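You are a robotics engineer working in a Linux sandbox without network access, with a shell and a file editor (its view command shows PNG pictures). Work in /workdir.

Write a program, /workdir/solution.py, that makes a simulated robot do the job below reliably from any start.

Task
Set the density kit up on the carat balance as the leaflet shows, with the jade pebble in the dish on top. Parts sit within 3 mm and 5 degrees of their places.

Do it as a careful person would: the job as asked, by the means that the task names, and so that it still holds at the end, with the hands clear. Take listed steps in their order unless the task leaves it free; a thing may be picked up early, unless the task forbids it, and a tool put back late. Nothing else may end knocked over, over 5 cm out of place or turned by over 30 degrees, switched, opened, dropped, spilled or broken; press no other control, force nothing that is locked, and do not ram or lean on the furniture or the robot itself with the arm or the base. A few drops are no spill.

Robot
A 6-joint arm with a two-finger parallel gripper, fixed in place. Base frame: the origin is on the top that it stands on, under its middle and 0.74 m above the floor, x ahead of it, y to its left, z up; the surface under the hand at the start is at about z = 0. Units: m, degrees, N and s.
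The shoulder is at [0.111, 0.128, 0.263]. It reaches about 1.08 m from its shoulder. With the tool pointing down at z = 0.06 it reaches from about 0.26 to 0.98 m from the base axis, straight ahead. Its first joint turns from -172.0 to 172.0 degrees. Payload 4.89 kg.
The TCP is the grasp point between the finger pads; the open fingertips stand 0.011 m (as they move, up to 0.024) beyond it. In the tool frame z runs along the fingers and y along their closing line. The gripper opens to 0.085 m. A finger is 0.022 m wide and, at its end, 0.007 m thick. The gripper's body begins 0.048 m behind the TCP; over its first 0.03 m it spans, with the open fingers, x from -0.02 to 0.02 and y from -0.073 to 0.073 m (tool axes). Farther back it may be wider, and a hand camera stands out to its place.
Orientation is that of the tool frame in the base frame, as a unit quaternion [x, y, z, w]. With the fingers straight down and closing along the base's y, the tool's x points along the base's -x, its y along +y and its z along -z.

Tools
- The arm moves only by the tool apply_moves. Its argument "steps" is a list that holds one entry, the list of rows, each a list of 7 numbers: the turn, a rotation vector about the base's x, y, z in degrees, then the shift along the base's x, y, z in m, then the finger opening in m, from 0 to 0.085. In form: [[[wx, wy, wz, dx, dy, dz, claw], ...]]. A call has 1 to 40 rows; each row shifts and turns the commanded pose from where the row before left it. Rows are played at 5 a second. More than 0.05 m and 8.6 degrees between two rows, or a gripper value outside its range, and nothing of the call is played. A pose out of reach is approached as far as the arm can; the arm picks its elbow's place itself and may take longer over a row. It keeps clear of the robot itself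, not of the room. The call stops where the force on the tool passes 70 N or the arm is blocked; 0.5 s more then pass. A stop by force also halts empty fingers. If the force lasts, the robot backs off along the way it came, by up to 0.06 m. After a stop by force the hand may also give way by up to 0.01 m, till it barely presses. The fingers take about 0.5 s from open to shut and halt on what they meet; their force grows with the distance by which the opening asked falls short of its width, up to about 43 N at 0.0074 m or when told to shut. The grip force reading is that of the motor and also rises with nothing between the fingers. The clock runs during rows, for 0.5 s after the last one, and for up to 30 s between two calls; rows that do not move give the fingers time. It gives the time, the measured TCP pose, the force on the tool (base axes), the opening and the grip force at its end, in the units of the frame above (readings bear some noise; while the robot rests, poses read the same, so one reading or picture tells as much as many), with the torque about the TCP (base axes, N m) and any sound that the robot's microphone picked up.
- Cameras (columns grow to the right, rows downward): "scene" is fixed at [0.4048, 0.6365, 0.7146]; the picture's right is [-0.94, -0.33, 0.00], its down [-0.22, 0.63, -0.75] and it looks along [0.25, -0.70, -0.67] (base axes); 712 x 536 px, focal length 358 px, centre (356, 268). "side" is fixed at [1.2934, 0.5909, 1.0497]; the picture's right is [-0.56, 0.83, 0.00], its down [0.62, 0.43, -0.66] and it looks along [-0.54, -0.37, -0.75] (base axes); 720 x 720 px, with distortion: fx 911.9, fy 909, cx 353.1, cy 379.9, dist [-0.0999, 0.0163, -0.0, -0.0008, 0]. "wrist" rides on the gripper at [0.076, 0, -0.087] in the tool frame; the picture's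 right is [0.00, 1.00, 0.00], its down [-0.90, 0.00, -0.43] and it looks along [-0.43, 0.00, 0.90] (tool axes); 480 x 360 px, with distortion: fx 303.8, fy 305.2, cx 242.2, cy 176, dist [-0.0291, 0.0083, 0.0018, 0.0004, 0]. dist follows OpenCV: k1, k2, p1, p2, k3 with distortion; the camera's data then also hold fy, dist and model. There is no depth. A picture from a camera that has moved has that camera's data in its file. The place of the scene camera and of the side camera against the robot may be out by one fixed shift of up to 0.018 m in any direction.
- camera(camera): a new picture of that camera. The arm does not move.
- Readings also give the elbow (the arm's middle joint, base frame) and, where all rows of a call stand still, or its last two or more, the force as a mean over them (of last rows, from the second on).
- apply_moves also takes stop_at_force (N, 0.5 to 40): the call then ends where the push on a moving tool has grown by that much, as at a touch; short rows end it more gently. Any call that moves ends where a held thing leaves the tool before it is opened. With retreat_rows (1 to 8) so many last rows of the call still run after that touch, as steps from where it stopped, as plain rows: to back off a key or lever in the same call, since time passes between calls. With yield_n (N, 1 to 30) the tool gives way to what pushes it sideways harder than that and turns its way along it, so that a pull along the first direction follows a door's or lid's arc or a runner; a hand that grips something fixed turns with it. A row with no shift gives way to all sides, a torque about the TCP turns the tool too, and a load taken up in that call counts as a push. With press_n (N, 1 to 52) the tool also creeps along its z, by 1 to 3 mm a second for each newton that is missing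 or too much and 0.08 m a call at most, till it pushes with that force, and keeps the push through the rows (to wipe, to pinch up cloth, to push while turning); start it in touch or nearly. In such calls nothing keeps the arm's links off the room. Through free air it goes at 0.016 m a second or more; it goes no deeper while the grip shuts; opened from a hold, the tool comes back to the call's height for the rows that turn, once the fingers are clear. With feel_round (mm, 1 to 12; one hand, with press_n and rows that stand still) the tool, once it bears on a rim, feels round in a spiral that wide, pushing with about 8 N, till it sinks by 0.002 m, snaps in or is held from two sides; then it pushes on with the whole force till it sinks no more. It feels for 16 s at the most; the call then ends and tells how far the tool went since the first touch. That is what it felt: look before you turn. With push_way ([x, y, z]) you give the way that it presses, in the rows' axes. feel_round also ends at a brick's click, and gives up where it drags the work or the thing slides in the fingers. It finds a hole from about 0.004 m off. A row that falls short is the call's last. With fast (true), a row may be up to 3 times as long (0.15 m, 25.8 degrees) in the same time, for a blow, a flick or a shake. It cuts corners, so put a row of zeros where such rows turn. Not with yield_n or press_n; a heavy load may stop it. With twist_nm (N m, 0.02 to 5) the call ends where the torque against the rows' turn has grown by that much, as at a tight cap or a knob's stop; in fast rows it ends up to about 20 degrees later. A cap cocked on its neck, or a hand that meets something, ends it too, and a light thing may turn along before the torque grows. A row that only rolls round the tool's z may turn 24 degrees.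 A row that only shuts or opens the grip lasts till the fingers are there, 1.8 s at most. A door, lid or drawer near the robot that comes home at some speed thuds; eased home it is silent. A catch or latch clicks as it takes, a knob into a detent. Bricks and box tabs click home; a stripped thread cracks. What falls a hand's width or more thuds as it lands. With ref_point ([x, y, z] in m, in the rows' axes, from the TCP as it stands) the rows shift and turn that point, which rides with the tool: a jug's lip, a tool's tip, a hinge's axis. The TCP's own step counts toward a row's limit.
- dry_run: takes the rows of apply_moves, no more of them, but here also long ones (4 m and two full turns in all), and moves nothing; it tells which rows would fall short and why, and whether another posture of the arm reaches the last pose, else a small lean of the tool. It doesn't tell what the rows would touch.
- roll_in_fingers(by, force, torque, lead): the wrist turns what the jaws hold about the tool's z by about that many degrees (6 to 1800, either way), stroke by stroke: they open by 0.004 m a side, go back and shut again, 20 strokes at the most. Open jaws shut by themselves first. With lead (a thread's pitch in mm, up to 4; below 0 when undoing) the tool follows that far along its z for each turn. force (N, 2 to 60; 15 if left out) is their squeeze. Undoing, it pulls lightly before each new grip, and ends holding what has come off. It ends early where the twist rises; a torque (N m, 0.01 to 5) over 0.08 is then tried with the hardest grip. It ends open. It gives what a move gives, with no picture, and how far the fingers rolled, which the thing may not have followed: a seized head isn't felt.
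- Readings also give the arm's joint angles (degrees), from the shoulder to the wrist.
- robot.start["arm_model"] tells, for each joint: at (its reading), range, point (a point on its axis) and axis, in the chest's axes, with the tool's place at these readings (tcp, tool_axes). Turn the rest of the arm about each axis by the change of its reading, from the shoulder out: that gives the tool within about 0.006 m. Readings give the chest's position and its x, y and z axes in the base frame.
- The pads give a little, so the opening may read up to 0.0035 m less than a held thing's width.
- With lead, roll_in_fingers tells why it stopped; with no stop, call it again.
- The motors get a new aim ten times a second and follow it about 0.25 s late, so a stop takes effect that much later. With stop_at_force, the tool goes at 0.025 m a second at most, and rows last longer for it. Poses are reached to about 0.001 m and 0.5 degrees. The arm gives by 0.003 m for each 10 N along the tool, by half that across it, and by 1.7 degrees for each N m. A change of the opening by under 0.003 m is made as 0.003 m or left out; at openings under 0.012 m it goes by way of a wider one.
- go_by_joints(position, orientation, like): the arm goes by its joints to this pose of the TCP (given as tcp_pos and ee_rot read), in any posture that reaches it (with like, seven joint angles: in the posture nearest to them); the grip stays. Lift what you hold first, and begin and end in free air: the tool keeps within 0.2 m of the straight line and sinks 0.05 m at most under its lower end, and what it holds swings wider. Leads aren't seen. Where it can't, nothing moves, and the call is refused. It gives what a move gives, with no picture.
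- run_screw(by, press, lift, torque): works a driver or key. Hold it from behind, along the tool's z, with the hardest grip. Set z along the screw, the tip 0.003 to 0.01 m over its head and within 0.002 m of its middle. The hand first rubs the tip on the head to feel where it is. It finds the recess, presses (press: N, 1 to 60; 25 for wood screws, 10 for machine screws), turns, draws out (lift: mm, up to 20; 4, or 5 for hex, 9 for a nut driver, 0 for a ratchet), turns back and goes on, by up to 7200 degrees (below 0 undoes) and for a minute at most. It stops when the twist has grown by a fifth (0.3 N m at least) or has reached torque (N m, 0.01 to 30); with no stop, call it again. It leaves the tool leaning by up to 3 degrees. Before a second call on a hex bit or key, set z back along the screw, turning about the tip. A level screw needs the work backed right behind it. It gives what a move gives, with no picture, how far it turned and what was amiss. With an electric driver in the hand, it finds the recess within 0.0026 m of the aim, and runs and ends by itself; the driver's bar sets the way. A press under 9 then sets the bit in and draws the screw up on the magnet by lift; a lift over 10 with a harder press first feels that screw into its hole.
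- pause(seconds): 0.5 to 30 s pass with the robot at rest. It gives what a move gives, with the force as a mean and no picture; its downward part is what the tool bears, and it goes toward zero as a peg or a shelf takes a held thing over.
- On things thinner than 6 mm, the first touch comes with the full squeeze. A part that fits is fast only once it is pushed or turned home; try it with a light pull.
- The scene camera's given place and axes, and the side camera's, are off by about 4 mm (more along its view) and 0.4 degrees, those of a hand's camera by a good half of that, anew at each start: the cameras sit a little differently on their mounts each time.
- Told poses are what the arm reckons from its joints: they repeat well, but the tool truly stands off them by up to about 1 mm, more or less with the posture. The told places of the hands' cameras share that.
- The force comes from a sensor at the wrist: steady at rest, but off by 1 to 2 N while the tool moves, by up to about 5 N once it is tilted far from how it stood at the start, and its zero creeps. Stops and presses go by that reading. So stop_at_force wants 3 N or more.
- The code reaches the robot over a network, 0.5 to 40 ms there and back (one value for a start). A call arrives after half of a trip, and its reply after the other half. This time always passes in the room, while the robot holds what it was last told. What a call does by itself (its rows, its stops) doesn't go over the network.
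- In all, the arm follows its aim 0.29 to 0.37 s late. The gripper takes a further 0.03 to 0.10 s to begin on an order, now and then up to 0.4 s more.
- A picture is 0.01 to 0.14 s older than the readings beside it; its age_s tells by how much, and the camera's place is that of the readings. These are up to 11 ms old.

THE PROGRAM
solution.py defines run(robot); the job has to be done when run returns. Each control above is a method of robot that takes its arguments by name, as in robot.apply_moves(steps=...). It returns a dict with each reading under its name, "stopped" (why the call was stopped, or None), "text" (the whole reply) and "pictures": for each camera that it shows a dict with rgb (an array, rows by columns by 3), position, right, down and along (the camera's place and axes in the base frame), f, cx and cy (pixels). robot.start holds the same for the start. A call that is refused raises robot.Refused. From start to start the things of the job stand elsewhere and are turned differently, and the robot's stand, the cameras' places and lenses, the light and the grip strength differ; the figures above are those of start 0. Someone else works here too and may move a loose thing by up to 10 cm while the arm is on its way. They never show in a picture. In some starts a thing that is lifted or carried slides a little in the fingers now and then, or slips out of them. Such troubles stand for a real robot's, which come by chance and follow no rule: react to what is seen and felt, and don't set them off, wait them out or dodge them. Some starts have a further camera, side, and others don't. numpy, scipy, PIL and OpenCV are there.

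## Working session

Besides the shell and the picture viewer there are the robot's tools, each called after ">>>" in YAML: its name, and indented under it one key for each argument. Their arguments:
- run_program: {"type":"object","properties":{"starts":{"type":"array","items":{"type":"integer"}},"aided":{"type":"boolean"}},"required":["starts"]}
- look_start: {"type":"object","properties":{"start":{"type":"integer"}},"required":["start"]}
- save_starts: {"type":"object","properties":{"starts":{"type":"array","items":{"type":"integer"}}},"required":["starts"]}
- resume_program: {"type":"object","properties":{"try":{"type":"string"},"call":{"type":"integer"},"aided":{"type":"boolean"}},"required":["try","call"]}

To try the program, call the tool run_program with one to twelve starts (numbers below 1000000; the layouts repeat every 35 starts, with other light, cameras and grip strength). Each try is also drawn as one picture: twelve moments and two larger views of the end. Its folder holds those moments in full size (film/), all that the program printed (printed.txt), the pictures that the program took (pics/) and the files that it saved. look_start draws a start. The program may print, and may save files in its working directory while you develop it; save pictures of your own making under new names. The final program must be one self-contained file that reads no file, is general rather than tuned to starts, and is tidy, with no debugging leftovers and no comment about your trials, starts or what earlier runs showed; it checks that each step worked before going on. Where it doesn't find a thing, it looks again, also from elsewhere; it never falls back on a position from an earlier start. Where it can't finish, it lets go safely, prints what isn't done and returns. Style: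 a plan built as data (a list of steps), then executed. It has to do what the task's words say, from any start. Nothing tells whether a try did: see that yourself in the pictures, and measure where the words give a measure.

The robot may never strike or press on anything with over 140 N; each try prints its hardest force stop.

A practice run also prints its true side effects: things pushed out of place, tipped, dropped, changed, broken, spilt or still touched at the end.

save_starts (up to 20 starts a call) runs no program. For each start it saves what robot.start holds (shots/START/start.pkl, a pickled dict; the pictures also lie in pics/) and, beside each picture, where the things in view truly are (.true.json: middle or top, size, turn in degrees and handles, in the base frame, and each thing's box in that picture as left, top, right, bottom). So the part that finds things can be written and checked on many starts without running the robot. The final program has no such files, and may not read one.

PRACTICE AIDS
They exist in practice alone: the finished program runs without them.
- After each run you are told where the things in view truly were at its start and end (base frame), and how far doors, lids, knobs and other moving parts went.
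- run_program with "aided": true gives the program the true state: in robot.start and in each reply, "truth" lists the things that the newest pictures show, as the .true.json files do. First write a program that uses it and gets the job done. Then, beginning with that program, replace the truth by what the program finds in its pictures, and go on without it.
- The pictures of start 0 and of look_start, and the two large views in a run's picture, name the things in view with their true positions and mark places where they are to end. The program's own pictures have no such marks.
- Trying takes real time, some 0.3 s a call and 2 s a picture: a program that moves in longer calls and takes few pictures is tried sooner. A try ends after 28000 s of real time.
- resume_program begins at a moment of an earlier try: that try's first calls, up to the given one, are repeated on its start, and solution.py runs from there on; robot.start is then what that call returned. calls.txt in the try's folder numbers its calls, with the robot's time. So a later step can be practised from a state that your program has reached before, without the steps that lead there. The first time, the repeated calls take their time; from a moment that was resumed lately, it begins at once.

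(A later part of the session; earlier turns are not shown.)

```bash
cd /workdir && cat src/a_geom.py src/b_shape.py src/b_things.py
```

```text
"""Sets the density kit up on the carat balance, as its leaflet shows.

Every part is found by fitting the edges of a small 3D model to pictures of the
hand camera. Grips and paths are picked against the same models, and each part
is measured in the fingers before it is seated and on the balance afterwards.
"""
import collections
import contextlib
import copy
import functools
import itertools
from dataclasses import dataclass

import cv2
import numpy as np
from scipy import ndimage
from scipy.spatial.transform import Rotation

PI = np.pi
DEG = PI / 180
MM = 0.001
UP = np.array([0.0, 0.0, 1.0])


class Trouble(Exception):
    """A step did not work out and may be tried again; the message says what was seen or felt."""


class Unable(Exception):
    """The job can't be finished."""


# ---------------------------------------------------------------- poses

def pose(position=(0, 0, 0), turn=(0, 0, 0)):
    """A 4x4 pose from a position and a rotation vector."""
    T = np.eye(4)
    T[:3, :3] = cv2.Rodrigues(np.array(turn, float))[0]
    T[:3, 3] = position
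    return T


def flat(x=0.0, y=0.0, z=0.0, yaw=0.0):
    return pose((x, y, z), (0, 0, yaw))


def inverse(T):
    out = np.eye(4)
    out[:3, :3] = T[:3, :3].T
    out[:3, 3] = -T[:3, :3].T @ T[:3, 3]
    return out


def carry(T, points):
    return np.asarray(points, float) @ T[:3, :3].T + T[:3, 3]


def shifted(T, shift):
    out = T.copy()
    out[:3, 3] += shift
    return out


def rotvec(R):
    return Rotation.from_matrix(R[:3, :3]).as_rotvec()


def yaw_of(T):
    return np.arctan2(T[1, 0], T[0, 0])


def tilt_of(T):
    return np.arccos(np.clip(T[2, 2], -1, 1))


def wrap(angle):
    return (angle + PI) % (2 * PI) - PI


def unit(v):
    return v / np.maximum(np.linalg.norm(v, axis=-1, keepdims=True), 1e-12)


def between(A, B, share):
    out = pose(turn=share * rotvec(B[:3, :3] @ A[:3, :3].T)) @ A
    out[:3, 3] = A[:3, 3] + share * (B[:3, 3] - A[:3, 3])
    return out


TOOL_DOWN = np.diag([-1.0, 1.0, -1.0, 1.0])


def tool_pose(position, yaw, pitch=0.0, roll=0.0):
    """The tool pointing down, turned by yaw; a pitch below 0 swings the fingers away from the camera."""
    return flat(*position, yaw) @ pose(turn=(0, pitch, 0)) @ pose(turn=(roll, 0, 0)) @ TOOL_DOWN


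# ---------------------------------------------------------------- shapes

def box(x, y, z, frame=np.eye(4)):
    """A solid box from its three ranges: (pose, half sizes, is round)."""
    spans = np.array([x, y, z], float)
    return frame @ pose(spans.mean(1)), np.abs(spans[:, 1] - spans[:, 0]) / 2, False


def rod(x, y, z, radius):
    """A solid upright cylinder."""
    return pose((x, y, np.mean(z))), np.array([radius, radius, abs(z[1] - z[0]) / 2]), True


def span(half, middle=0.0):
    return middle - half, middle + half


class Solids:
    """Boxes and cylinders packed for distance and line-of-sight tests."""

    def __init__(self, solids):
        self.count = len(solids)
        self.axes = np.array([s[0][:3, :3] for s in solids]).reshape(-1, 3, 3)
        self.centre = np.array([s[0][:3, 3] for s in solids]).reshape(-1, 3)
        self.half = np.array([s[1] for s in solids]).reshape(-1, 3)
        self.round = np.array([s[2] for s in solids], bool)

    def _local(self, points):
        every = points @ self.axes.transpose(1, 0, 2).reshape(3, -1)
        return every.reshape(len(points), -1, 3) - np.einsum('kij,ki->kj', self.axes, self.centre)

    def distance(self, points):
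        if not self.count:
            return np.full(len(points), 1.0)
        local = self._local(points)
        q = np.abs(local) - self.half
        q[:, self.round, 0] = np.hypot(local[:, self.round, 0], local[:, self.round, 1]) - self.half[self.round, 0]
        q[:, self.round, 1] = -1.0
        outside = np.maximum(q, 0)
        return (np.sqrt(np.einsum('nki,nki->nk', outside, outside)) + np.minimum(q.max(2), 0)).min(1)

    def hide(self, eye, points, shrink=0.3 * MM):
        """Which points have a solid between them and the eye."""
        if not self.count or not len(points):
            return np.zeros(len(points), bool)
        start = self._local(eye[None])
        way = self._local(points) - start
        way[np.abs(way) < 1e-9] = 1e-9
        half = self.half - shrink
        one, two = (-half - start) / way, (half - start) / way
        enter, leave = np.minimum(one, two).max(2), np.maximum(one, two).min(2)
        a = (way[..., :2] ** 2).sum(2)
        b = (way[..., :2] * start[..., :2]).sum(2)
        root = b * b - a * ((start[..., :2] ** 2).sum(2) - half[:, 0] ** 2)
        reach = np.sqrt(np.maximum(root, 0))
        enter = np.where(self.round, np.maximum(enter, (-b - reach) / a), enter)
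        leave = np.where(self.round, np.minimum(leave, (-b + reach) / a), leave)
        return ((enter < leave) & (enter < 1) & (leave > 0)).any(1)


def placed(solids, T):
    return [(T @ S, half, is_round) for S, half, is_round in solids]


def balls_in(solids):
    """Balls (x, y, z, radius) that fill the solids."""
    balls = []
    for S, half, is_round in solids:
        radius = min(half.min(), 0.01)
        step = max(1.3 * radius, 0.008)
        ticks = [np.linspace(radius - h, h - radius, 1 + int(np.ceil(2 * (h - radius) / step))) for h in half]
        if is_round:
            rim = half[0] - radius
            turns = np.linspace(0, 2 * PI, max(1, int(np.ceil(2 * PI * rim / step))), endpoint=False)
            grid = [(rim * np.cos(a), rim * np.sin(a), z) for a in turns for z in ticks[2]]
        else:
            grid = list(itertools.product(*ticks))
        balls.append(np.c_[carry(S, grid), np.full(len(grid), radius)])
    return np.vstack(balls)


def moved_balls(balls, T):
    return np.c_[carry(T, balls[:, :3]), balls[:, 3]]


def stroke(start, end, step=0.003):
    """Points and tangents along a straight edge."""
    start, end = np.array(start, float), np.array(end, float)
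    count = max(1, round(np.linalg.norm(end - start) / step + 0.01))
    shares = (np.arange(count)[:, None] + 0.5) / count
    return np.c_[start + shares * (end - start), np.tile(unit(end - start), (count, 1))]


def loop(corners, step=0.003):
    return np.vstack([stroke(a, b, step) for a, b in zip(corners, corners[1:] + corners[:1])])


def oblong(x, y, z, step=0.003):
    return loop([(x[0], y[0], z), (x[1], y[0], z), (x[1], y[1], z), (x[0], y[1], z)], step)


def uprights(x, y, z, step=0.003):
    return np.vstack([stroke((a, b, z[0]), (a, b, z[1]), step) for a in x for b in y])


def ring(x, y, z, radius, count=48):
    a = (np.arange(count) + 0.5) * 2 * PI / count
    return np.c_[x + radius * np.cos(a), y + radius * np.sin(a), z + 0 * a, -np.sin(a), np.cos(a), 0 * a]


def tube(x, y, z, radius, count=4):
    """Rows (x, y, z, radius) along an upright round wall, whose outline depends on the eye."""
    shares = (np.arange(count) + 0.5) / count
    radius = np.broadcast_to(radius, 2)
    return np.c_[np.tile((x, y), (count, 1)), np.interp(shares, (0, 1), z), np.interp(shares, (0, 1), radius)]


class Shape:
    """A thing in its own frame: solids to keep clear of, and the edges that a camera sees of it.

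    marks are the edges to search for from afar, undersides the further ones when it is upside down.
    period is the turn after which it looks the same, 0 if round; colour is the hue that it shows at the points skin.
    topples are the turns that lay it down on the table, tips those from which it rocks upright by itself.
    """

    def __init__(self, solids, edges, marks, tubes=(), opaque=None, period=PI, colour=None, skin=(),
                 undersides=(), topples=(), tips=()):
        self.solids, self.period = solids, period
        self.marks, self.all_marks = np.vstack(marks), np.vstack([*marks, *undersides])
        self.blockers = solids if opaque is None else opaque
        self.opaque = Solids(self.blockers)
        self.balls = balls_in(solids)
        self.edges = np.vstack(edges)
        self.tubes = np.vstack([np.zeros((0, 4)), *tubes])
        self.colour, self.skin = colour, np.reshape(skin, (-1, 3))
        self.middle = (self.balls[:, :3].min(0) + self.balls[:, :3].max(0)) / 2
        self.lies = [np.eye(4)] + [self.laid(pose(turn=np.multiply(turn, DEG))) for turn in topples]
        self.tips = [self.laid(pose(turn=np.multiply(turn, DEG))) for turn in tips]

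    def laid(self, T):
        """The pose, turned as T is, in which the thing touches the table with its middle over the origin."""
        return shifted(T, -np.r_[carry(T, self.middle)[:2], carry(T, self.edges[:, :3])[:, 2].min()])

    def outline(self, eye):
        """Edge points and their tangents, for an eye in the thing's frame."""
        axis, radius = self.tubes[:, :3], self.tubes[:, 3:]
        toward = (eye - axis) * (1, 1, 0)
        ratio = np.minimum(radius / np.maximum(np.linalg.norm(toward, axis=1, keepdims=True), 1e-6), 1)
        toward = unit(toward)
        sides = [axis + radius * (ratio * toward + s * np.sqrt(1 - ratio ** 2) * np.cross(UP, toward)) for s in (1, -1)]
        return np.vstack([self.edges[:, :3], *sides]), np.vstack([self.edges[:, 3:], np.tile(UP, (2 * len(axis), 1))])


PLATE_TOP, PAN_TOP, POST_TOP, DECK_TOP, BAR_UNDER, BAR_TOP, DISH_FLOOR = 0.062, 0.066, 0.13, 0.0305, 0.088, 0.098, 0.013
SIDES = (1, -1)


def balance_shape():
    """Origin under the pan's middle; x runs along the pan's two pins and y toward the display."""
    def panel(x, shares, step):
        y, z = np.interp(shares, (0, 1), (0.0962, 0.1491)), np.interp(shares, (0, 1), (0.058, 0.0296))
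        return loop([(-x, y[0], z[0]), (x, y[0], z[0]), (x, y[1], z[1]), (-x, y[1], z[1])], step)

    slope = pose((0, 0.09, PLATE_TOP), (-28.2 * DEG, 0, 0))
    solids = [box(span(0.092), span(0.09), (0, PLATE_TOP)), box(span(0.092), (0.09, 0.155), (0, 0.027)),
              box(span(0.092), (0, 0.073), (-0.028, -0.0005), slope), rod(0, 0, (PLATE_TOP, PAN_TOP), 0.026)]
    solids += [rod(s * 0.016, 0, (PAN_TOP, 0.079), 0.004) for s in SIDES]
    edges = [ring(0, 0, PAN_TOP, 0.0258), oblong(span(0.0847), span(0.0818), PLATE_TOP, 0.008),
             panel(0.084, (0, 1), 0.008), panel(0.047, (0.12, 0.564), 0.008)]
    edges += [ring(s * 0.016, 0, 0.079, 0.0028, 12) for s in SIDES]
    marks = [panel(0.084, (0, 1), 0.012), panel(0.047, (0.12, 0.564), 0.012),
             loop([(-0.091, 0.09, 0.058), (-0.091, -0.089, 0.058), (0.091, -0.089, 0.058), (0.091, 0.09, 0.058)], 0.02)[:27]]
    walls = []
    for y in (0.047, -0.047):
        edges += [oblong(span(a), span(b, y), z) for a, b in ((0.0339, 0.008), (0.0296, 0.0035)) for z in (PLATE_TOP, 0.068)]
        marks += [oblong(span(0.033), span(0.007, y), 0.065, 0.008)]
        walls += [box(span(0.0339), (y + s * 0.0035, y + s * 0.008), (PLATE_TOP, 0.068)) for s in SIDES]
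        walls += [box((s * 0.0296, s * 0.0339), span(0.008, y), (PLATE_TOP, 0.068)) for s in SIDES]
    tubes = [tube(s * 0.016, 0, (PAN_TOP, 0.078), 0.004) for s in SIDES]
    return Shape(solids, edges, marks, tubes, solids + walls, 2 * PI)


def frame_shape():
    """A bar along x with two holes, and at each end a post with a pin on top."""
    x, y = span(0.0578), span(0.013)
    solids = [box(x, y, (0, 0.01))]
    edges = [oblong(x, y, 0.01), oblong(x, y, 0)]
    marks = [oblong(x, y, 0.01, 0.006)]
    for s in SIDES:
        x, y = span(0.0039, s * 0.0538), span(0.0067)
        solids += [box(x, y, (0.01, POST_TOP)), rod(s * 0.0538, 0, (POST_TOP, 0.144), 0.003)]
        edges += [uprights(x, y, (0.01, POST_TOP), 0.005), oblong(x, y, POST_TOP, 0.002), ring(s * 0.016, 0, 0.01, 0.0043, 16)]
        marks += [uprights((s * 0.0538,), span(0.004), (0.02, 0.14), 0.012)]
    tubes = [tube(s * 0.0538, 0, (POST_TOP, 0.142), 0.0029, 5) for s in SIDES]
    return Shape(solids, edges, marks, tubes, topples=[(93, 0, 0)])


def bridge_shape():
    """A deck along y on two thin legs, with a ring on top."""
    x, y = span(0.0288), span(0.0497)
    solids = [box(x, y, (0.0223, DECK_TOP))] + [box(x, (s * 0.0443, s * 0.0497), (0, 0.024)) for s in SIDES]
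    edges = [oblong(x, y, DECK_TOP)] + [ring(0, 0, z, r) for z, r in (
        (0.0303, 0.0261), (0.034, 0.0261), (0.0351, 0.0272), (0.0351, 0.029), (DECK_TOP, 0.029))]
    for s in SIDES:
        leg = (s * 0.0443, s * 0.0497)
        edges += [uprights(x, leg, (0, 0.0223)), oblong(x, leg, 0), stroke((s * x[1], -0.044, 0.0223), (s * x[1], 0.044, 0.0223))]
    wall = [box((0.0264, 0.0288), span(0.0036), (0.029, 0.034), flat(yaw=a)) for a in np.arange(24) * PI / 12]
    marks = [oblong(x, y, DECK_TOP, 0.006), ring(0, 0, 0.033, 0.0275, 24)]
    feet = [oblong(x, (s * 0.0443, s * 0.0497), 0, 0.006) for s in SIDES] + [uprights(x, span(0.047), (0, 0.024), 0.006)]
    skin = [(a, b, 0.028) for a in (-0.018, 0.018) for b in (-0.038, 0, 0.038)]
    return Shape(solids + [rod(0, 0, (DECK_TOP, 0.036), 0.029)], edges, marks, opaque=solids + wall,
                 colour=(-0.085, 0.15), skin=skin, undersides=feet, topples=[(180, 0, 0), (90, 0, 0), (0, 90, 0)])


def cup_shape():
    edges = [ring(0, 0, 0.0695, 0.0259, 64), ring(0, 0, 0.0003, 0.0248)]
    marks = [ring(0, 0, 0.0695, 0.0255, 40), ring(0, 0, 0, 0.0248, 40)]
    return Shape([rod(0, 0, (0, 0.07), 0.026)], edges, marks, [tube(0, 0, (0, 0.0695), (0.0248, 0.0254), 20)],
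                 [rod(0, 0, (0, 0.02), 0.0248)], 0)


def hanger_shape():
    """A bar along x with a pin on top, and below it a basket on two wires."""
    x, y = span(0.0616), span(0.0088)
    opaque = [box(x, y, (BAR_UNDER + 0.0003, BAR_TOP)), rod(0, 0, (BAR_TOP, 0.106), 0.003), rod(0, 0, (0, 0.0084), 0.016)]
    wires = [box(span(0.016), span(0.0015), (0.008, 0.04)), box(span(0.003), span(0.0015), (0.04, BAR_UNDER))]
    edges = [oblong(x, y, BAR_UNDER + 0.0003), oblong(x, y, BAR_TOP - 0.0002), uprights(x, y, (BAR_UNDER, BAR_TOP), 0.002),
             ring(0, 0, 0.0084, 0.016, 32), ring(0, 0, 0, 0.016, 32), ring(0, 0, 0.0084, 0.0137, 32)]
    edges += [ring(s * 0.0538, 0, BAR_TOP - 0.0002, 0.0035, 16) for s in SIDES]
    marks = [oblong(x, y, z, 0.012) for z in (BAR_UNDER, BAR_TOP)] + [ring(0, 0, 0.004, 0.016, 16)]
    marks += [stroke((0, 0, 0.05), (0, 0, BAR_UNDER), 0.005), uprights(span(0.015), (0,), (0.01, 0.032), 0.005)]
    return Shape(opaque + wires, edges, marks, [tube(0, 0, (BAR_TOP, 0.105), 0.003)], opaque, colour=(0.25, -0.075),
                 skin=[(a * s, 0, 0.093) for a in (0.015, 0.03, 0.043) for s in SIDES], topples=[(94.5, 0, 0), (0, 62, 0)])


def dish_shape():
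    """A shallow tray on a boss with a socket."""
    boss = rod(0, 0, (0, 0.0091), 0.013)
    solids = [rod(0, 0, (DISH_FLOOR, 0.0213), 0.023), rod(0, 0, (0.009, DISH_FLOOR), 0.017), boss]
    opaque = [boss, rod(0, 0, (0.0091, 0.0128), 0.0165), rod(0, 0, (0.0118, 0.0128), 0.0205)]
    opaque += [box((0.0205, 0.0227), span(0.0029), (0.0132, 0.0213), flat(yaw=a)) for a in np.arange(24) * PI / 12]
    edges = [ring(0, 0, z, r, count) for z, r, count in (
        (0.0212, 0.0229, 64), (0.0212, 0.0209, 32), (0.0131, 0.0229, 32), (0.0132, 0.0198, 16),
        (0, 0.013, 32), (0.0092, 0.013, 24), (0, 0.0044, 12))]
    tubes = [tube(0, 0, (0.0131, 0.0213), 0.0229), tube(0, 0, (0, 0.009), 0.013)]
    return Shape(solids, edges, [ring(0, 0, 0.02, 0.022, 40)], tubes, opaque, 0,
                 undersides=[ring(0, 0, 0, 0.013, 30), ring(0, 0, 0.013, 0.0229, 40)],
                 topples=[(180, 0, 0), (53, 0, 0)], tips=[(75, 0, 0)])


def pebble_shape():
    outline = [ring(0, 0, 0.008, 0.011, 16)]
    return Shape([rod(0, 0, (0, 0.017), 0.012)], outline, outline, period=0, colour=(-0.12, -0.095), skin=[(0, 0, 0.009)])


def rest_shape():
    x, y = span(0.0594), span(0.0345)
    solids = [box(x, y, (0, 0.012))] + [box(span(0.005, s * 0.04), span(0.016), (0.012, 0.111)) for s in SIDES]
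    edges = [oblong(x, y, 0.012, 0.005)] + [uprights(span(0.0046, s * 0.04), span(0.0156), (0.012, 0.11), 0.012) for s in SIDES]
    return Shape(solids, edges, edges, colour=(0.1, -0.1), skin=[(a, b, 0.008) for a in (-0.05, 0, 0.05) for b in span(0.025)])


def leaflet_shape():
    """Origin in the middle of the card's foot; the card leans back toward -y."""
    lean = pose((0, 0, 0.003), (30.2 * DEG, 0, 0))
    corners = carry(lean, [(-0.2105, 0, 0), (0.2105, 0, 0), (0.2105, 0, 0.303), (-0.2105, 0, 0.303)])
    card = box(span(0.2105), (-0.004, -0.0005), (0, 0.303), lean)
    solids = [card, box(span(0.2105), (-0.195, -0.1), (0, 0.16))]
    return Shape(solids, [loop(list(corners), 0.01)], [loop(list(corners), 0.02)], opaque=[card], period=2 * PI)


BALANCE, LEAFLET, REST = 'balance', 'leaflet', 'hanger rest'
FRAME, BRIDGE, CUP, HANGER, DISH, PEBBLE = 'frame', 'bridge', 'cup', 'hanger', 'dish', 'pebble'
SHAPES = {BALANCE: balance_shape(), LEAFLET: leaflet_shape(), REST: rest_shape(), FRAME: frame_shape(),
          BRIDGE: bridge_shape(), CUP: cup_shape(), HANGER: hanger_shape(), DISH: dish_shape(), PEBBLE: pebble_shape()}
```

```bash
cd /workdir && cat src/c_arm.py src/d_vision.py
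```

```text
# ---------------------------------------------------------------- the arm and the hand

OPEN = 0.085
STAND = [box((-0.13, 0.151), (-0.217, 0.135), (0.068, 0.098)), rod(0, 0, (0, 0.07), 0.115),
         rod(-0.079, -0.172, (0.1, 1.5), 0.03), rod(0.06, 0, (0.1, 0.34), 0.07)]


def fingertip(opening):
    """How far the fingertips stand beyond the TCP at this opening."""
    return np.sqrt(0.057 ** 2 - (opening / 2 - 0.005) ** 2) - 0.0322


def hand_balls(opening):
    """Balls (x, y, z, radius) that cover the fingers, the gripper and its camera, in the tool frame."""
    half, tip = opening / 2, fingertip(opening)
    knuckle = np.array([half + 0.007, tip - 0.043])
    elbow = np.array([half + 0.024, tip - 0.05])
    crank = np.array([np.interp(opening, [0, 0.02, 0.058, OPEN], [0.054, 0.058, 0.065, 0.067]),
                      np.interp(opening, [0, 0.02, 0.058, OPEN], [-0.066, -0.072, -0.083, -0.092])])
    side = [(x, half + 0.0035, tip - back, 0.0035) for x in (-0.008, 0, 0.008) for back in (0.003, 0.009)]
    side += [(x, half + 0.007, tip - back, 0.007) for x in (-0.005, 0.005) for back in (0.014, 0.024, 0.034)]
    for share in np.linspace(0, 1, 6):
        side += [(x, *(knuckle + share * ((0.0127, -0.083) - knuckle)), 0.008) for x in (-0.012, 0, 0.012)]
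    for share in np.linspace(0, 1, 5):
        side += [(x, *(elbow + share * (crank - elbow)), 0.008) for x in (-0.008, 0.008)]
    side += [(0, 0.01, -0.069, 0.021), (0, 0.023, -0.087, 0.022), (0.012, 0.01, -0.095, 0.022),
             (-0.012, 0.01, -0.095, 0.022)]
    side += [(-0.048, 0.009, z, 0.012) for z in (-0.093, -0.105, -0.118)]
    middle = [(0, 0, z, 0.041) for z in np.arange(-0.125, -0.25, -0.024)]
    middle += [(0.083, 0, -0.102, 0.027), (0.05, 0, -0.125, 0.014), (-0.042, 0, -0.185, 0.01)]
    return np.array(side + [(x, -y, z, r) for x, y, z, r in side] + middle)


class Arm:
    """Closed-form kinematics of the six-joint arm, elbow up, with sizes from the robot's own model."""

    def __init__(self, start):
        model = start['arm_model']
        point = np.array(model['point']) + start['chest position']
        axis = np.array(model['axis'])
        self.hub = point[0]
        self.limits = np.array(model['range'])[[0, 1, 3, 4, 5, 6]] * DEG
        self.limits += np.array([4, 4, 0, 6, 0, 6])[:, None] * DEG * (1, -1)
        self.limits[2] = 12 * DEG, self.limits[2, 1] - 4 * DEG
        self.limits[4] = 20 * DEG, 160 * DEG
        self.offset = (point[5] - self.hub) @ axis[1]
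        self.upper = np.linalg.norm(np.cross(point[3] - point[1], axis[1]))
        self.fore = np.linalg.norm(np.cross(point[4] - point[3], axis[1]))
        self.neck = (point[5] - point[6]) @ axis[5]
        self.tool = (np.array(model['tcp']) + start['chest position'] - point[5]) @ axis[6]

    def wrist(self, T):
        return T[..., :3, 3] - self.tool * T[..., :3, 2]

    def solve(self, Ts):
        """For a stack of tool poses: joint angles, whether each is in range, and balls along the links."""
        x, z = Ts[:, :3, 0], Ts[:, :3, 2]
        wrist = self.wrist(Ts) - self.hub
        radius = np.hypot(wrist[:, 0], wrist[:, 1])
        swing = wrap(np.arctan2(wrist[:, 1], wrist[:, 0]) - np.arcsin(np.clip(self.offset / radius, -1, 1)))
        ahead = np.c_[np.cos(swing), np.sin(swing), 0 * swing]
        left = np.cross(UP, ahead)
        back = unit(np.cross(left, z))
        neck = wrist + self.neck * back
        out, up = (neck * ahead).sum(1), neck[:, 2]
        cosine = (out ** 2 + up ** 2 - self.upper ** 2 - self.fore ** 2) / (2 * self.upper * self.fore)
        bend = np.arccos(np.clip(cosine, -1, 1))
        lean = np.arctan2(out, up) - np.arctan2(self.fore * np.sin(bend), self.upper + self.fore * np.cos(bend))
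        pitch = np.arctan2(back[:, 2], -(back * ahead).sum(1))
        roll = np.arctan2((np.cross(back, x) * z).sum(1), (back * x).sum(1))
        joints = np.c_[swing, lean, bend, lean + bend - pitch, np.arccos(np.clip((left * z).sum(1), -1, 1)), roll]
        fine = ((joints > self.limits[:, 0]) & (joints < self.limits[:, 1])).all(1) & (radius > self.offset + 0.03)
        elbow = self.upper * (np.sin(lean)[:, None] * ahead + np.cos(lean)[:, None] * UP)
        hinge = neck - self.offset * left
        links = [(elbow + s * (hinge - elbow), 0.05) for s in np.linspace(0, 1, 9)]
        links += [(hinge + s * left, 0.048) for s in (-0.02, 0.04, 0.09, 0.13)]
        links += [(neck + s * back, 0.046) for s in (0.02, -0.035, -0.07)] + [(wrist - 0.02 * z, 0.046)]
        links += [(s * elbow + self.offset * left, 0.065) for s in (0.4, 0.6, 0.8, 1.0)]
        balls = np.stack([np.c_[p + self.hub, np.full(len(Ts), r)] for p, r in links], 1)
        shoulder = np.stack([s * elbow + self.offset * left + self.hub for s in (0, 0.15, 0.3, 0.45, 0.6)], 1)
        return joints, fine, balls, shoulder

    def clearance(self, Ts, balls, solids):
        """The least gap at each tool pose between the arm with these tool balls and the solids; -1 out of reach."""
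        Ts = np.asarray(Ts)
        _, fine, links, shoulder = self.solve(Ts)
        gaps = np.full(len(Ts), -1.0)
        for part in np.array_split(np.flatnonzero(fine), 1 + len(Ts) // 40):
            if not len(part):
                continue
            tool = np.einsum('nij,bj->nbi', Ts[part, :3, :3], balls[:, :3]) + Ts[part, None, :3, 3]
            centres = np.concatenate([tool, links[part, :, :3]], 1)
            radii = np.r_[balls[:, 3], links[0, :, 3] + 0.005]
            gap = (solids.distance(centres.reshape(-1, 3)).reshape(len(part), -1) - radii).min(1)
            own = np.linalg.norm(tool[:, :, None] - shoulder[part, None], axis=3).min(2) - balls[:, 3] - 0.075
            gaps[part] = np.minimum(gap, own.min(1))
        return gaps

    def _polar(self, T):
        """A tool pose as the wrist's radius, bearing and height, the tool's heading, and its lean."""
        wrist = self.wrist(T) - self.hub
        joints = self.solve(T[None])[0][0]
        axis = np.cross(-UP, T[:3, 2])
        lean = unit(axis) * np.arccos(np.clip(-T[2, 2], -1, 1))
        heading = yaw_of(pose(turn=-lean) @ T @ TOOL_DOWN)
        heading = joints[0] - joints[5] + wrap(heading - joints[0] + joints[5])
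        bearing = joints[0] + wrap(np.arctan2(wrist[1], wrist[0]) - joints[0])
        return np.r_[np.hypot(*wrist[:2]), bearing, wrist[2], heading, flat(yaw=-heading)[:3, :3] @ lean]

    def _from_polar(self, state):
        radius, bearing, height, heading = state[:4]
        T = flat(yaw=heading) @ pose(turn=state[4:]) @ TOOL_DOWN
        T[:3, 3] = self.hub + (radius * np.cos(bearing), radius * np.sin(bearing), height) + self.tool * T[:3, 2]
        return T

    def drawn_in(self, T, radius, rise):
        """The tool pose higher up and, on the same bearing, no farther out than this radius."""
        state = self._polar(T)
        state[0], state[2] = min(state[0], radius), state[2] + rise
        return self._from_polar(state)

    def route(self, A, B, height, inner=0.0):
        """Poses from A up to the wrist height given, round the base, and down to B."""
        a, b = self._polar(A), self._polar(B)
        corners = [a]
        for end in (a, b):
            corner = end.copy()
            corner[2] = max(end[2], height - self.hub[2])
            longest = np.sqrt(max((self.upper + self.fore - 0.02) ** 2 - (corner[2] + 0.03) ** 2, 0.01)) + self.neck
            if corner[2] > end[2]:
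                corner[0] = min(max(end[0], inner), longest)
            corners.append(corner)
        corners.append(b)
        path = [A]
        for one, two in zip(corners, corners[1:]):
            change = np.abs(two - one)
            count = int(np.ceil(max((change[0] + change[2] + change[1] * max(one[0], two[0])) / 0.02,
                                    (change[3] + change[4:].sum()) / (6 * DEG))))
            path += [self._from_polar(one + (two - one) * (i + 1) / count) for i in range(count)]
        return path


def line(A, B, step=0.008):
    """Poses along the straight way from A to B, both included."""
    count = int(np.ceil(max(np.linalg.norm(B[:3, 3] - A[:3, 3]) / step,
                            np.linalg.norm(rotvec(B[:3, :3] @ A[:3, :3].T)) / (4 * DEG), 1)))
    return [between(A, B, i / count) for i in range(count + 1)]


def timed(path, speed):
    """The path resampled to one pose a row, easing in and out; speed is in metres a row."""
    steps = [max(np.linalg.norm(B[:3, 3] - A[:3, 3]) / speed,
                 np.linalg.norm(rotvec(B[:3, :3] @ A[:3, :3].T)) / (8 * DEG), 1e-6) for A, B in zip(path, path[1:])]
    along = np.r_[0, np.cumsum(steps)]
    count = int(np.ceil(along[-1])) + 3
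    pace = np.minimum(np.minimum(np.arange(count) + 1, count - np.arange(count)), 3.0)
    index = np.interp(along[-1] * np.cumsum(pace) / pace.sum(), along, np.arange(len(path)))
    whole = np.minimum(index.astype(int), len(path) - 2)
    return [between(path[i], path[i + 1], at - i) for i, at in zip(whole, index)]


# ---------------------------------------------------------------- seeing

_SIN, _COS = np.sin(25.5 * DEG), np.cos(25.5 * DEG)
MOUNT = np.array([[0, -_COS, -_SIN, 0.0757], [1, 0, 0, 0], [0, -_SIN, _COS, -0.087], [0, 0, 0, 1]])
RESTING = np.array([0.02, 0.02, 0.4 * MM, 0.1 * DEG, 0.1 * DEG, 0.3])
LOOSE = np.array([0.02, 0.02, 0.02, 0.15, 0.15, 0.3])


class View:
    """A picture with the pose of its camera. One of the hand camera rides on the tool pose by the mount."""

    def __init__(self, picture, tool=None, mount=None, opening=None):
        self.rgb = np.asarray(picture['rgb'])[..., :3]
        self.focal = np.array([picture['f'], picture.get('fy', picture['f'])], float)
        self.centre = np.array([picture['cx'], picture['cy']], float)
        self.dist = np.array(picture.get('dist', np.zeros(5)), float)
        self.size = np.array(self.rgb.shape[1::-1])
        self.light = cv2.GaussianBlur((self.rgb.astype(np.float32) / 255) ** 2.2, (0, 0), 0.7)
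        self.tool, self.mount = (camera_pose(picture), np.eye(4)) if tool is None else (tool, mount)
        self.free = np.ones(self.rgb.shape[:2], np.uint8)
        if opening is not None:
            self._mask_fingers(opening)

    @property
    def camera(self):
        return self.tool @ self.mount

    @property
    def eye(self):
        return self.camera[:3, 3]

    def _mask_fingers(self, opening):
        half, tip = opening / 2, fingertip(opening)
        blocks = [(span(0.0115), (half - 0.0005, half + 0.008), (tip - 0.04, tip + 0.0005)),
                  (span(0.009), (half, half + 0.0145), (tip - 0.04, tip - 0.005)),
                  (span(0.02), (half - 0.002, half + 0.032), (tip - 0.055, tip - 0.035))]
        for (x, y, z), side in itertools.product(blocks, (1, -1)):
            corners = np.array(list(itertools.product(x, y, z))) * (1, side, 1)
            pixels = self.project(carry(self.tool, corners))[0]
            cv2.fillConvexPoly(self.free, cv2.convexHull(np.round(pixels).astype(np.int32)), 0)
        self.free = cv2.erode(self.free, np.ones((9, 9), np.uint8))

    def tint(self, colour):
        """Per pixel, from 0 to 1, how near its hue comes to this one: (red - green, blue - green) over the sum."""
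        red, green, blue = np.moveaxis(cv2.GaussianBlur(self.rgb.astype(np.float32), (0, 0), 0.8), 2, 0)
        total = red + green + blue + 30
        off = ((red - green) / total - colour[0]) ** 2 + ((blue - green) / total - colour[1]) ** 2
        return np.exp(-(off / (0.45 * np.hypot(*colour)) ** 2) ** 2).astype(np.float32)

    def cover(self, balls):
        """Masks what lies behind these balls."""
        rays = self.rays(np.stack(np.meshgrid(*(np.arange(0, n, 4) + 1.5 for n in self.size)), -1))
        toward = balls[:, :3] - self.eye
        clear = (rays @ toward.T < np.sqrt(np.maximum((toward ** 2).sum(1) - balls[:, 3] ** 2, 0))).all(1)
        clear = clear.reshape(-1, len(range(0, self.size[0], 4))).astype(np.uint8)
        self.free &= cv2.resize(clear, tuple(self.size.tolist()), interpolation=cv2.INTER_NEAREST)

    def project(self, points):
        """Pixels of the points, and the points in the camera's frame."""
        local = carry(inverse(self.camera), points)
        x, y = np.moveaxis(np.clip(local[..., :2] / np.maximum(local[..., 2:], 1e-3), -2, 2), -1, 0)
        k1, k2, p1, p2 = self.dist[:4]
        r = x * x + y * y
        grow = 1 + k1 * r + k2 * r * r
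        bent = np.stack([x * grow + 2 * p1 * x * y + p2 * (r + 2 * x * x),
                         y * grow + p1 * (r + 2 * y * y) + 2 * p2 * x * y], -1)
        return bent * self.focal + self.centre, local

    def shows(self, pixels, local, border=4):
        inside = ((pixels > border) & (pixels < self.size - 1 - border)).all(-1) & (local[..., 2] > 0.03)
        at = np.clip(np.round(pixels).astype(int), 0, self.size - 1)
        return inside & (self.free[at[..., 1], at[..., 0]] > 0)

    def rays(self, pixels):
        K = np.array([[self.focal[0], 0, self.centre[0]], [0, self.focal[1], self.centre[1]], [0, 0, 1]])
        plain = cv2.undistortPoints(np.asarray(pixels, float).reshape(-1, 1, 2), K, self.dist)[:, 0]
        return unit(np.c_[plain, np.ones(len(plain))]) @ self.camera[:3, :3].T

    def onto(self, pixels, height):
        """Where the pixels' rays meet the level plane at this height."""
        rays = self.rays(pixels)
        return self.eye + rays * ((height - self.eye[2]) / np.minimum(rays[:, 2], -1e-3))[:, None]


def camera_pose(picture):
    T = np.eye(4)
    T[:3, :3] = Rotation.from_matrix(np.array([picture['right'], picture['down'], picture['along']]).T).as_matrix()
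    T[:3, 3] = picture['position']
    return T


def sample(image, pixels):
    pixels = pixels.astype(np.float32)
    return cv2.remap(image, pixels[..., 0], pixels[..., 1], cv2.INTER_LINEAR, borderMode=cv2.BORDER_REPLICATE)


def unhidden(shape, T, view, others):
    """Which of the model's edge points lie in the picture with nothing in front of them."""
    eye = carry(inverse(T), view.eye)
    points = shape.outline(eye)[0]
    index = np.flatnonzero(view.shows(*view.project(carry(T, points))))
    index = index[~shape.opaque.hide(eye, points[index])]
    return index if others is None else index[~others.hide(view.eye, carry(T, points[index]), shrink=0)]


def project_edges(shape, T, view, index):
    """For these edge points, unless seen end-on: their place, pixel, place before the camera and image normal."""
    points, tangents = shape.outline(carry(inverse(T), view.eye))
    points, tangents = carry(T, points[index]), tangents[index] @ T[:3, :3].T
    pixels, local = view.project(points)
    along = view.project(points + MM * tangents)[0] - pixels
    keep = np.linalg.norm(along, axis=1) * local[:, 2] > 0.25 * MM * view.focal[0]
    return points[keep], pixels[keep], local[keep], unit(along[keep]) @ [[0, 1], [-1, 0]]


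def nearest_edges(view, pixels, normals, reach):
    """For each pixel the offset along its normal to the likeliest picture edge, and that edge's strength.

    With a long reach, the shift that suits most pixels decides between edges that run side by side.
    """
    steps = np.arange(-np.ceil(reach) - 1.5, np.ceil(reach) + 1.6, 0.5)
    across = pixels[:, None] + steps[None, :, None] * normals[:, None]
    along = (normals @ [[0, 1], [-1, 0]])[:, None]
    profile = sum(sample(view.light, across + side * along) for side in (-1.2, 0, 1.2)) / 3
    profile /= (profile.mean(1, keepdims=True) + 0.01) ** 0.7
    slope = np.linalg.norm(profile[:, 2:] - profile[:, :-2], axis=2)
    before, middle, after = slope[:, :-2], slope[:, 1:-1], slope[:, 2:]
    steps, rows = steps[2:-2], np.arange(len(pixels))
    strength = np.where((middle >= before) & (middle > after), middle ** 2 / (middle ** 2 + 0.035 ** 2), 0)
    worth, expected, width = strength * middle ** 0.25, np.zeros((len(pixels), 1)), 0.6 * reach
    if reach > 2:
        shifts = np.array([s for s in itertools.product(np.arange(-reach, reach + 1), repeat=2) if np.hypot(*s) <= reach])
        wide = ndimage.gaussian_filter1d(worth, 1.6, axis=1)
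        votes = wide[rows[:, None], np.round((normals @ shifts.T - steps[0]) * 2).astype(int)].sum(0)
        expected = normals @ shifts[np.argmax(votes * (1 - 0.15 * (shifts ** 2).sum(1) / reach ** 2))][:, None]
        width = 0.8 + 0.2 * reach
    best = np.argmax(worth * np.exp(-0.5 * ((steps - expected) / width) ** 2), 1)
    bend = np.minimum(before[rows, best] - 2 * middle[rows, best] + after[rows, best], -1e-9)
    nudge = np.clip(0.5 * (before[rows, best] - after[rows, best]) / bend, -0.5, 0.5)
    return steps[best] + 0.5 * nudge, strength[rows, best]


@dataclass
class Fit:
    pose: np.ndarray
    support: float
    seen: float
    tinted: float = 1.0

    @property
    def merit(self):
        """The share of the edges that the pictures bear out, held down where little is seen or the colour is wrong."""
        return (self.support * self.seen + 0.15) / (self.seen + 0.6) * min(1.0, self.tinted + 0.4)


def fit(shape, T, views, slack=RESTING, reaches=(6, 4, 3, 2, 1.5, 1.5), others=None, mount=None):
    """Moves the model from pose T onto the edges of the views.

    slack is how far each of the six freedoms (base axes) is expected to be off.
    With mount, that hand-camera mount is corrected in place along the way.
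    """
    slack = np.r_[slack, [0.003] * 3 + [0.5 * DEG] * 3] if mount is not None else np.asarray(slack, float)
    moved = np.zeros(len(slack))
    for stage, reach in enumerate(reaches):
        if stage % 3 == 0:
            shown = [unhidden(shape, T, view, others) for view in views]
        rows, offsets, strengths = [np.zeros((0, len(slack)))], [np.zeros(0)], [np.zeros(0)]
        for view, index in zip(views, shown):
            points, pixels, local, normals = project_edges(shape, T, view, index)
            if not len(points):
                continue
            offset, strength = nearest_edges(view, pixels, normals, reach)
            pull = normals * view.focal / local[:, 2:]
            pull = np.c_[pull, -(pull * local[:, :2]).sum(1) / local[:, 2]]
            push = pull @ view.camera[:3, :3].T
            row = [push, np.cross(points - T[:3, 3], push)]
            if mount is not None:
                row += [-pull, -np.cross(local, pull)]
            rows.append(np.hstack(row))
            offsets.append(offset)
            strengths.append(strength)
        J, offset, strength = np.vstack(rows), np.concatenate(offsets), np.concatenate(strengths)
        step = np.zeros(len(slack))
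        for _ in range(4):
            weight = strength / (1 + ((offset - J @ step) / (0.4 * reach)) ** 2) ** 2
            H = (J.T * weight) @ J + np.diag(slack ** -2.0)
            step = np.linalg.solve(H, J.T @ (weight * offset) - moved / slack ** 2)
        moved += step
        position = T[:3, 3] + step[:3]
        T = pose(turn=step[3:6]) @ T
        T[:3, 3] = position
        if mount is not None:
            mount[:] = mount @ pose(step[6:9], step[9:])
    support = (strength * np.exp(-0.5 * (offset - J @ step) ** 2 / 0.8 ** 2)).sum() / max(len(offset), 1)
    return Fit(T, support, len(offset) / len(shape.edges), tinted(shape, T, views, others))


def tinted(shape, T, views, others):
    """The share of the model's skin that has its colour in the views."""
    if shape.colour is None:
        return 1.0
    points, values = carry(T, shape.skin), [0.5]
    for view in views:
        pixels, local = view.project(points)
        shown = view.shows(pixels, local) & ~(others is not None and others.hide(view.eye, points, shrink=0))
        if shown.any():
            values += list(sample(view.tint(shape.colour), pixels[None, shown])[0])
    return np.mean(values)


def fit_blob(shape, T, views, slack=RESTING, others=None):
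    """Places a small rounded thing by the patches of its colour; its x axis comes to lie along its length."""
    middle = carry(T, shape.skin[0])
    normal, right = np.diag((0.001 / np.maximum(slack[:3], 0.001)) ** 2), np.zeros(3)
    spreads, matches = [], []
    for view in views:
        pixel, local = view.project(middle[None])
        if not view.shows(pixel, local, border=12)[0] or (others is not None and others.hide(view.eye, middle[None])[0]):
            continue
        radius = shape.solids[0][1][0] * view.focal[0] / local[0, 2]
        mask = cv2.morphologyEx((view.tint(shape.colour) > 0.1).astype(np.uint8), cv2.MORPH_CLOSE, np.ones((3, 3)))
        outlines = [c for c in cv2.findContours(mask, cv2.RETR_EXTERNAL, cv2.CHAIN_APPROX_NONE)[0]
                    if 0.25 < cv2.contourArea(c) / (PI * radius ** 2) < 2 and np.linalg.norm(c.mean((0, 1)) - pixel) < 2 * radius]
        matches.append(bool(outlines))
        if outlines:
            hull = cv2.convexHull(np.vstack(outlines))[:, 0]
            moments = cv2.moments((view.onto(hull, middle[2])[:, :2] - middle[:2]).astype(np.float32) / MM)
            spot = middle + np.array([moments['m10'], moments['m01'], 0]) / moments['m00'] * MM
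            ray = unit(spot - view.eye)
            across = np.eye(3) - np.outer(ray, ray)
            normal, right = normal + across, right + across @ (spot - middle)
            spread = np.array([[moments['mu20'], moments['mu11']], [moments['mu11'], moments['mu02']]]) / moments['m00']
            spreads.append(spread * MM ** 2 - np.outer(ray[:2], ray[:2]) * (shape.skin[0, 2] / ray[2]) ** 2 / 4)
    if not spreads:
        return Fit(T, 0.0, len(matches))
    length = np.linalg.eigh(np.mean(spreads, 0))[1][:, 1]
    place = middle + np.linalg.solve(normal, right) - shape.skin[0]
    return Fit(flat(*place, np.arctan2(length[1], length[0])), np.mean(matches), len(matches) / 2)
```

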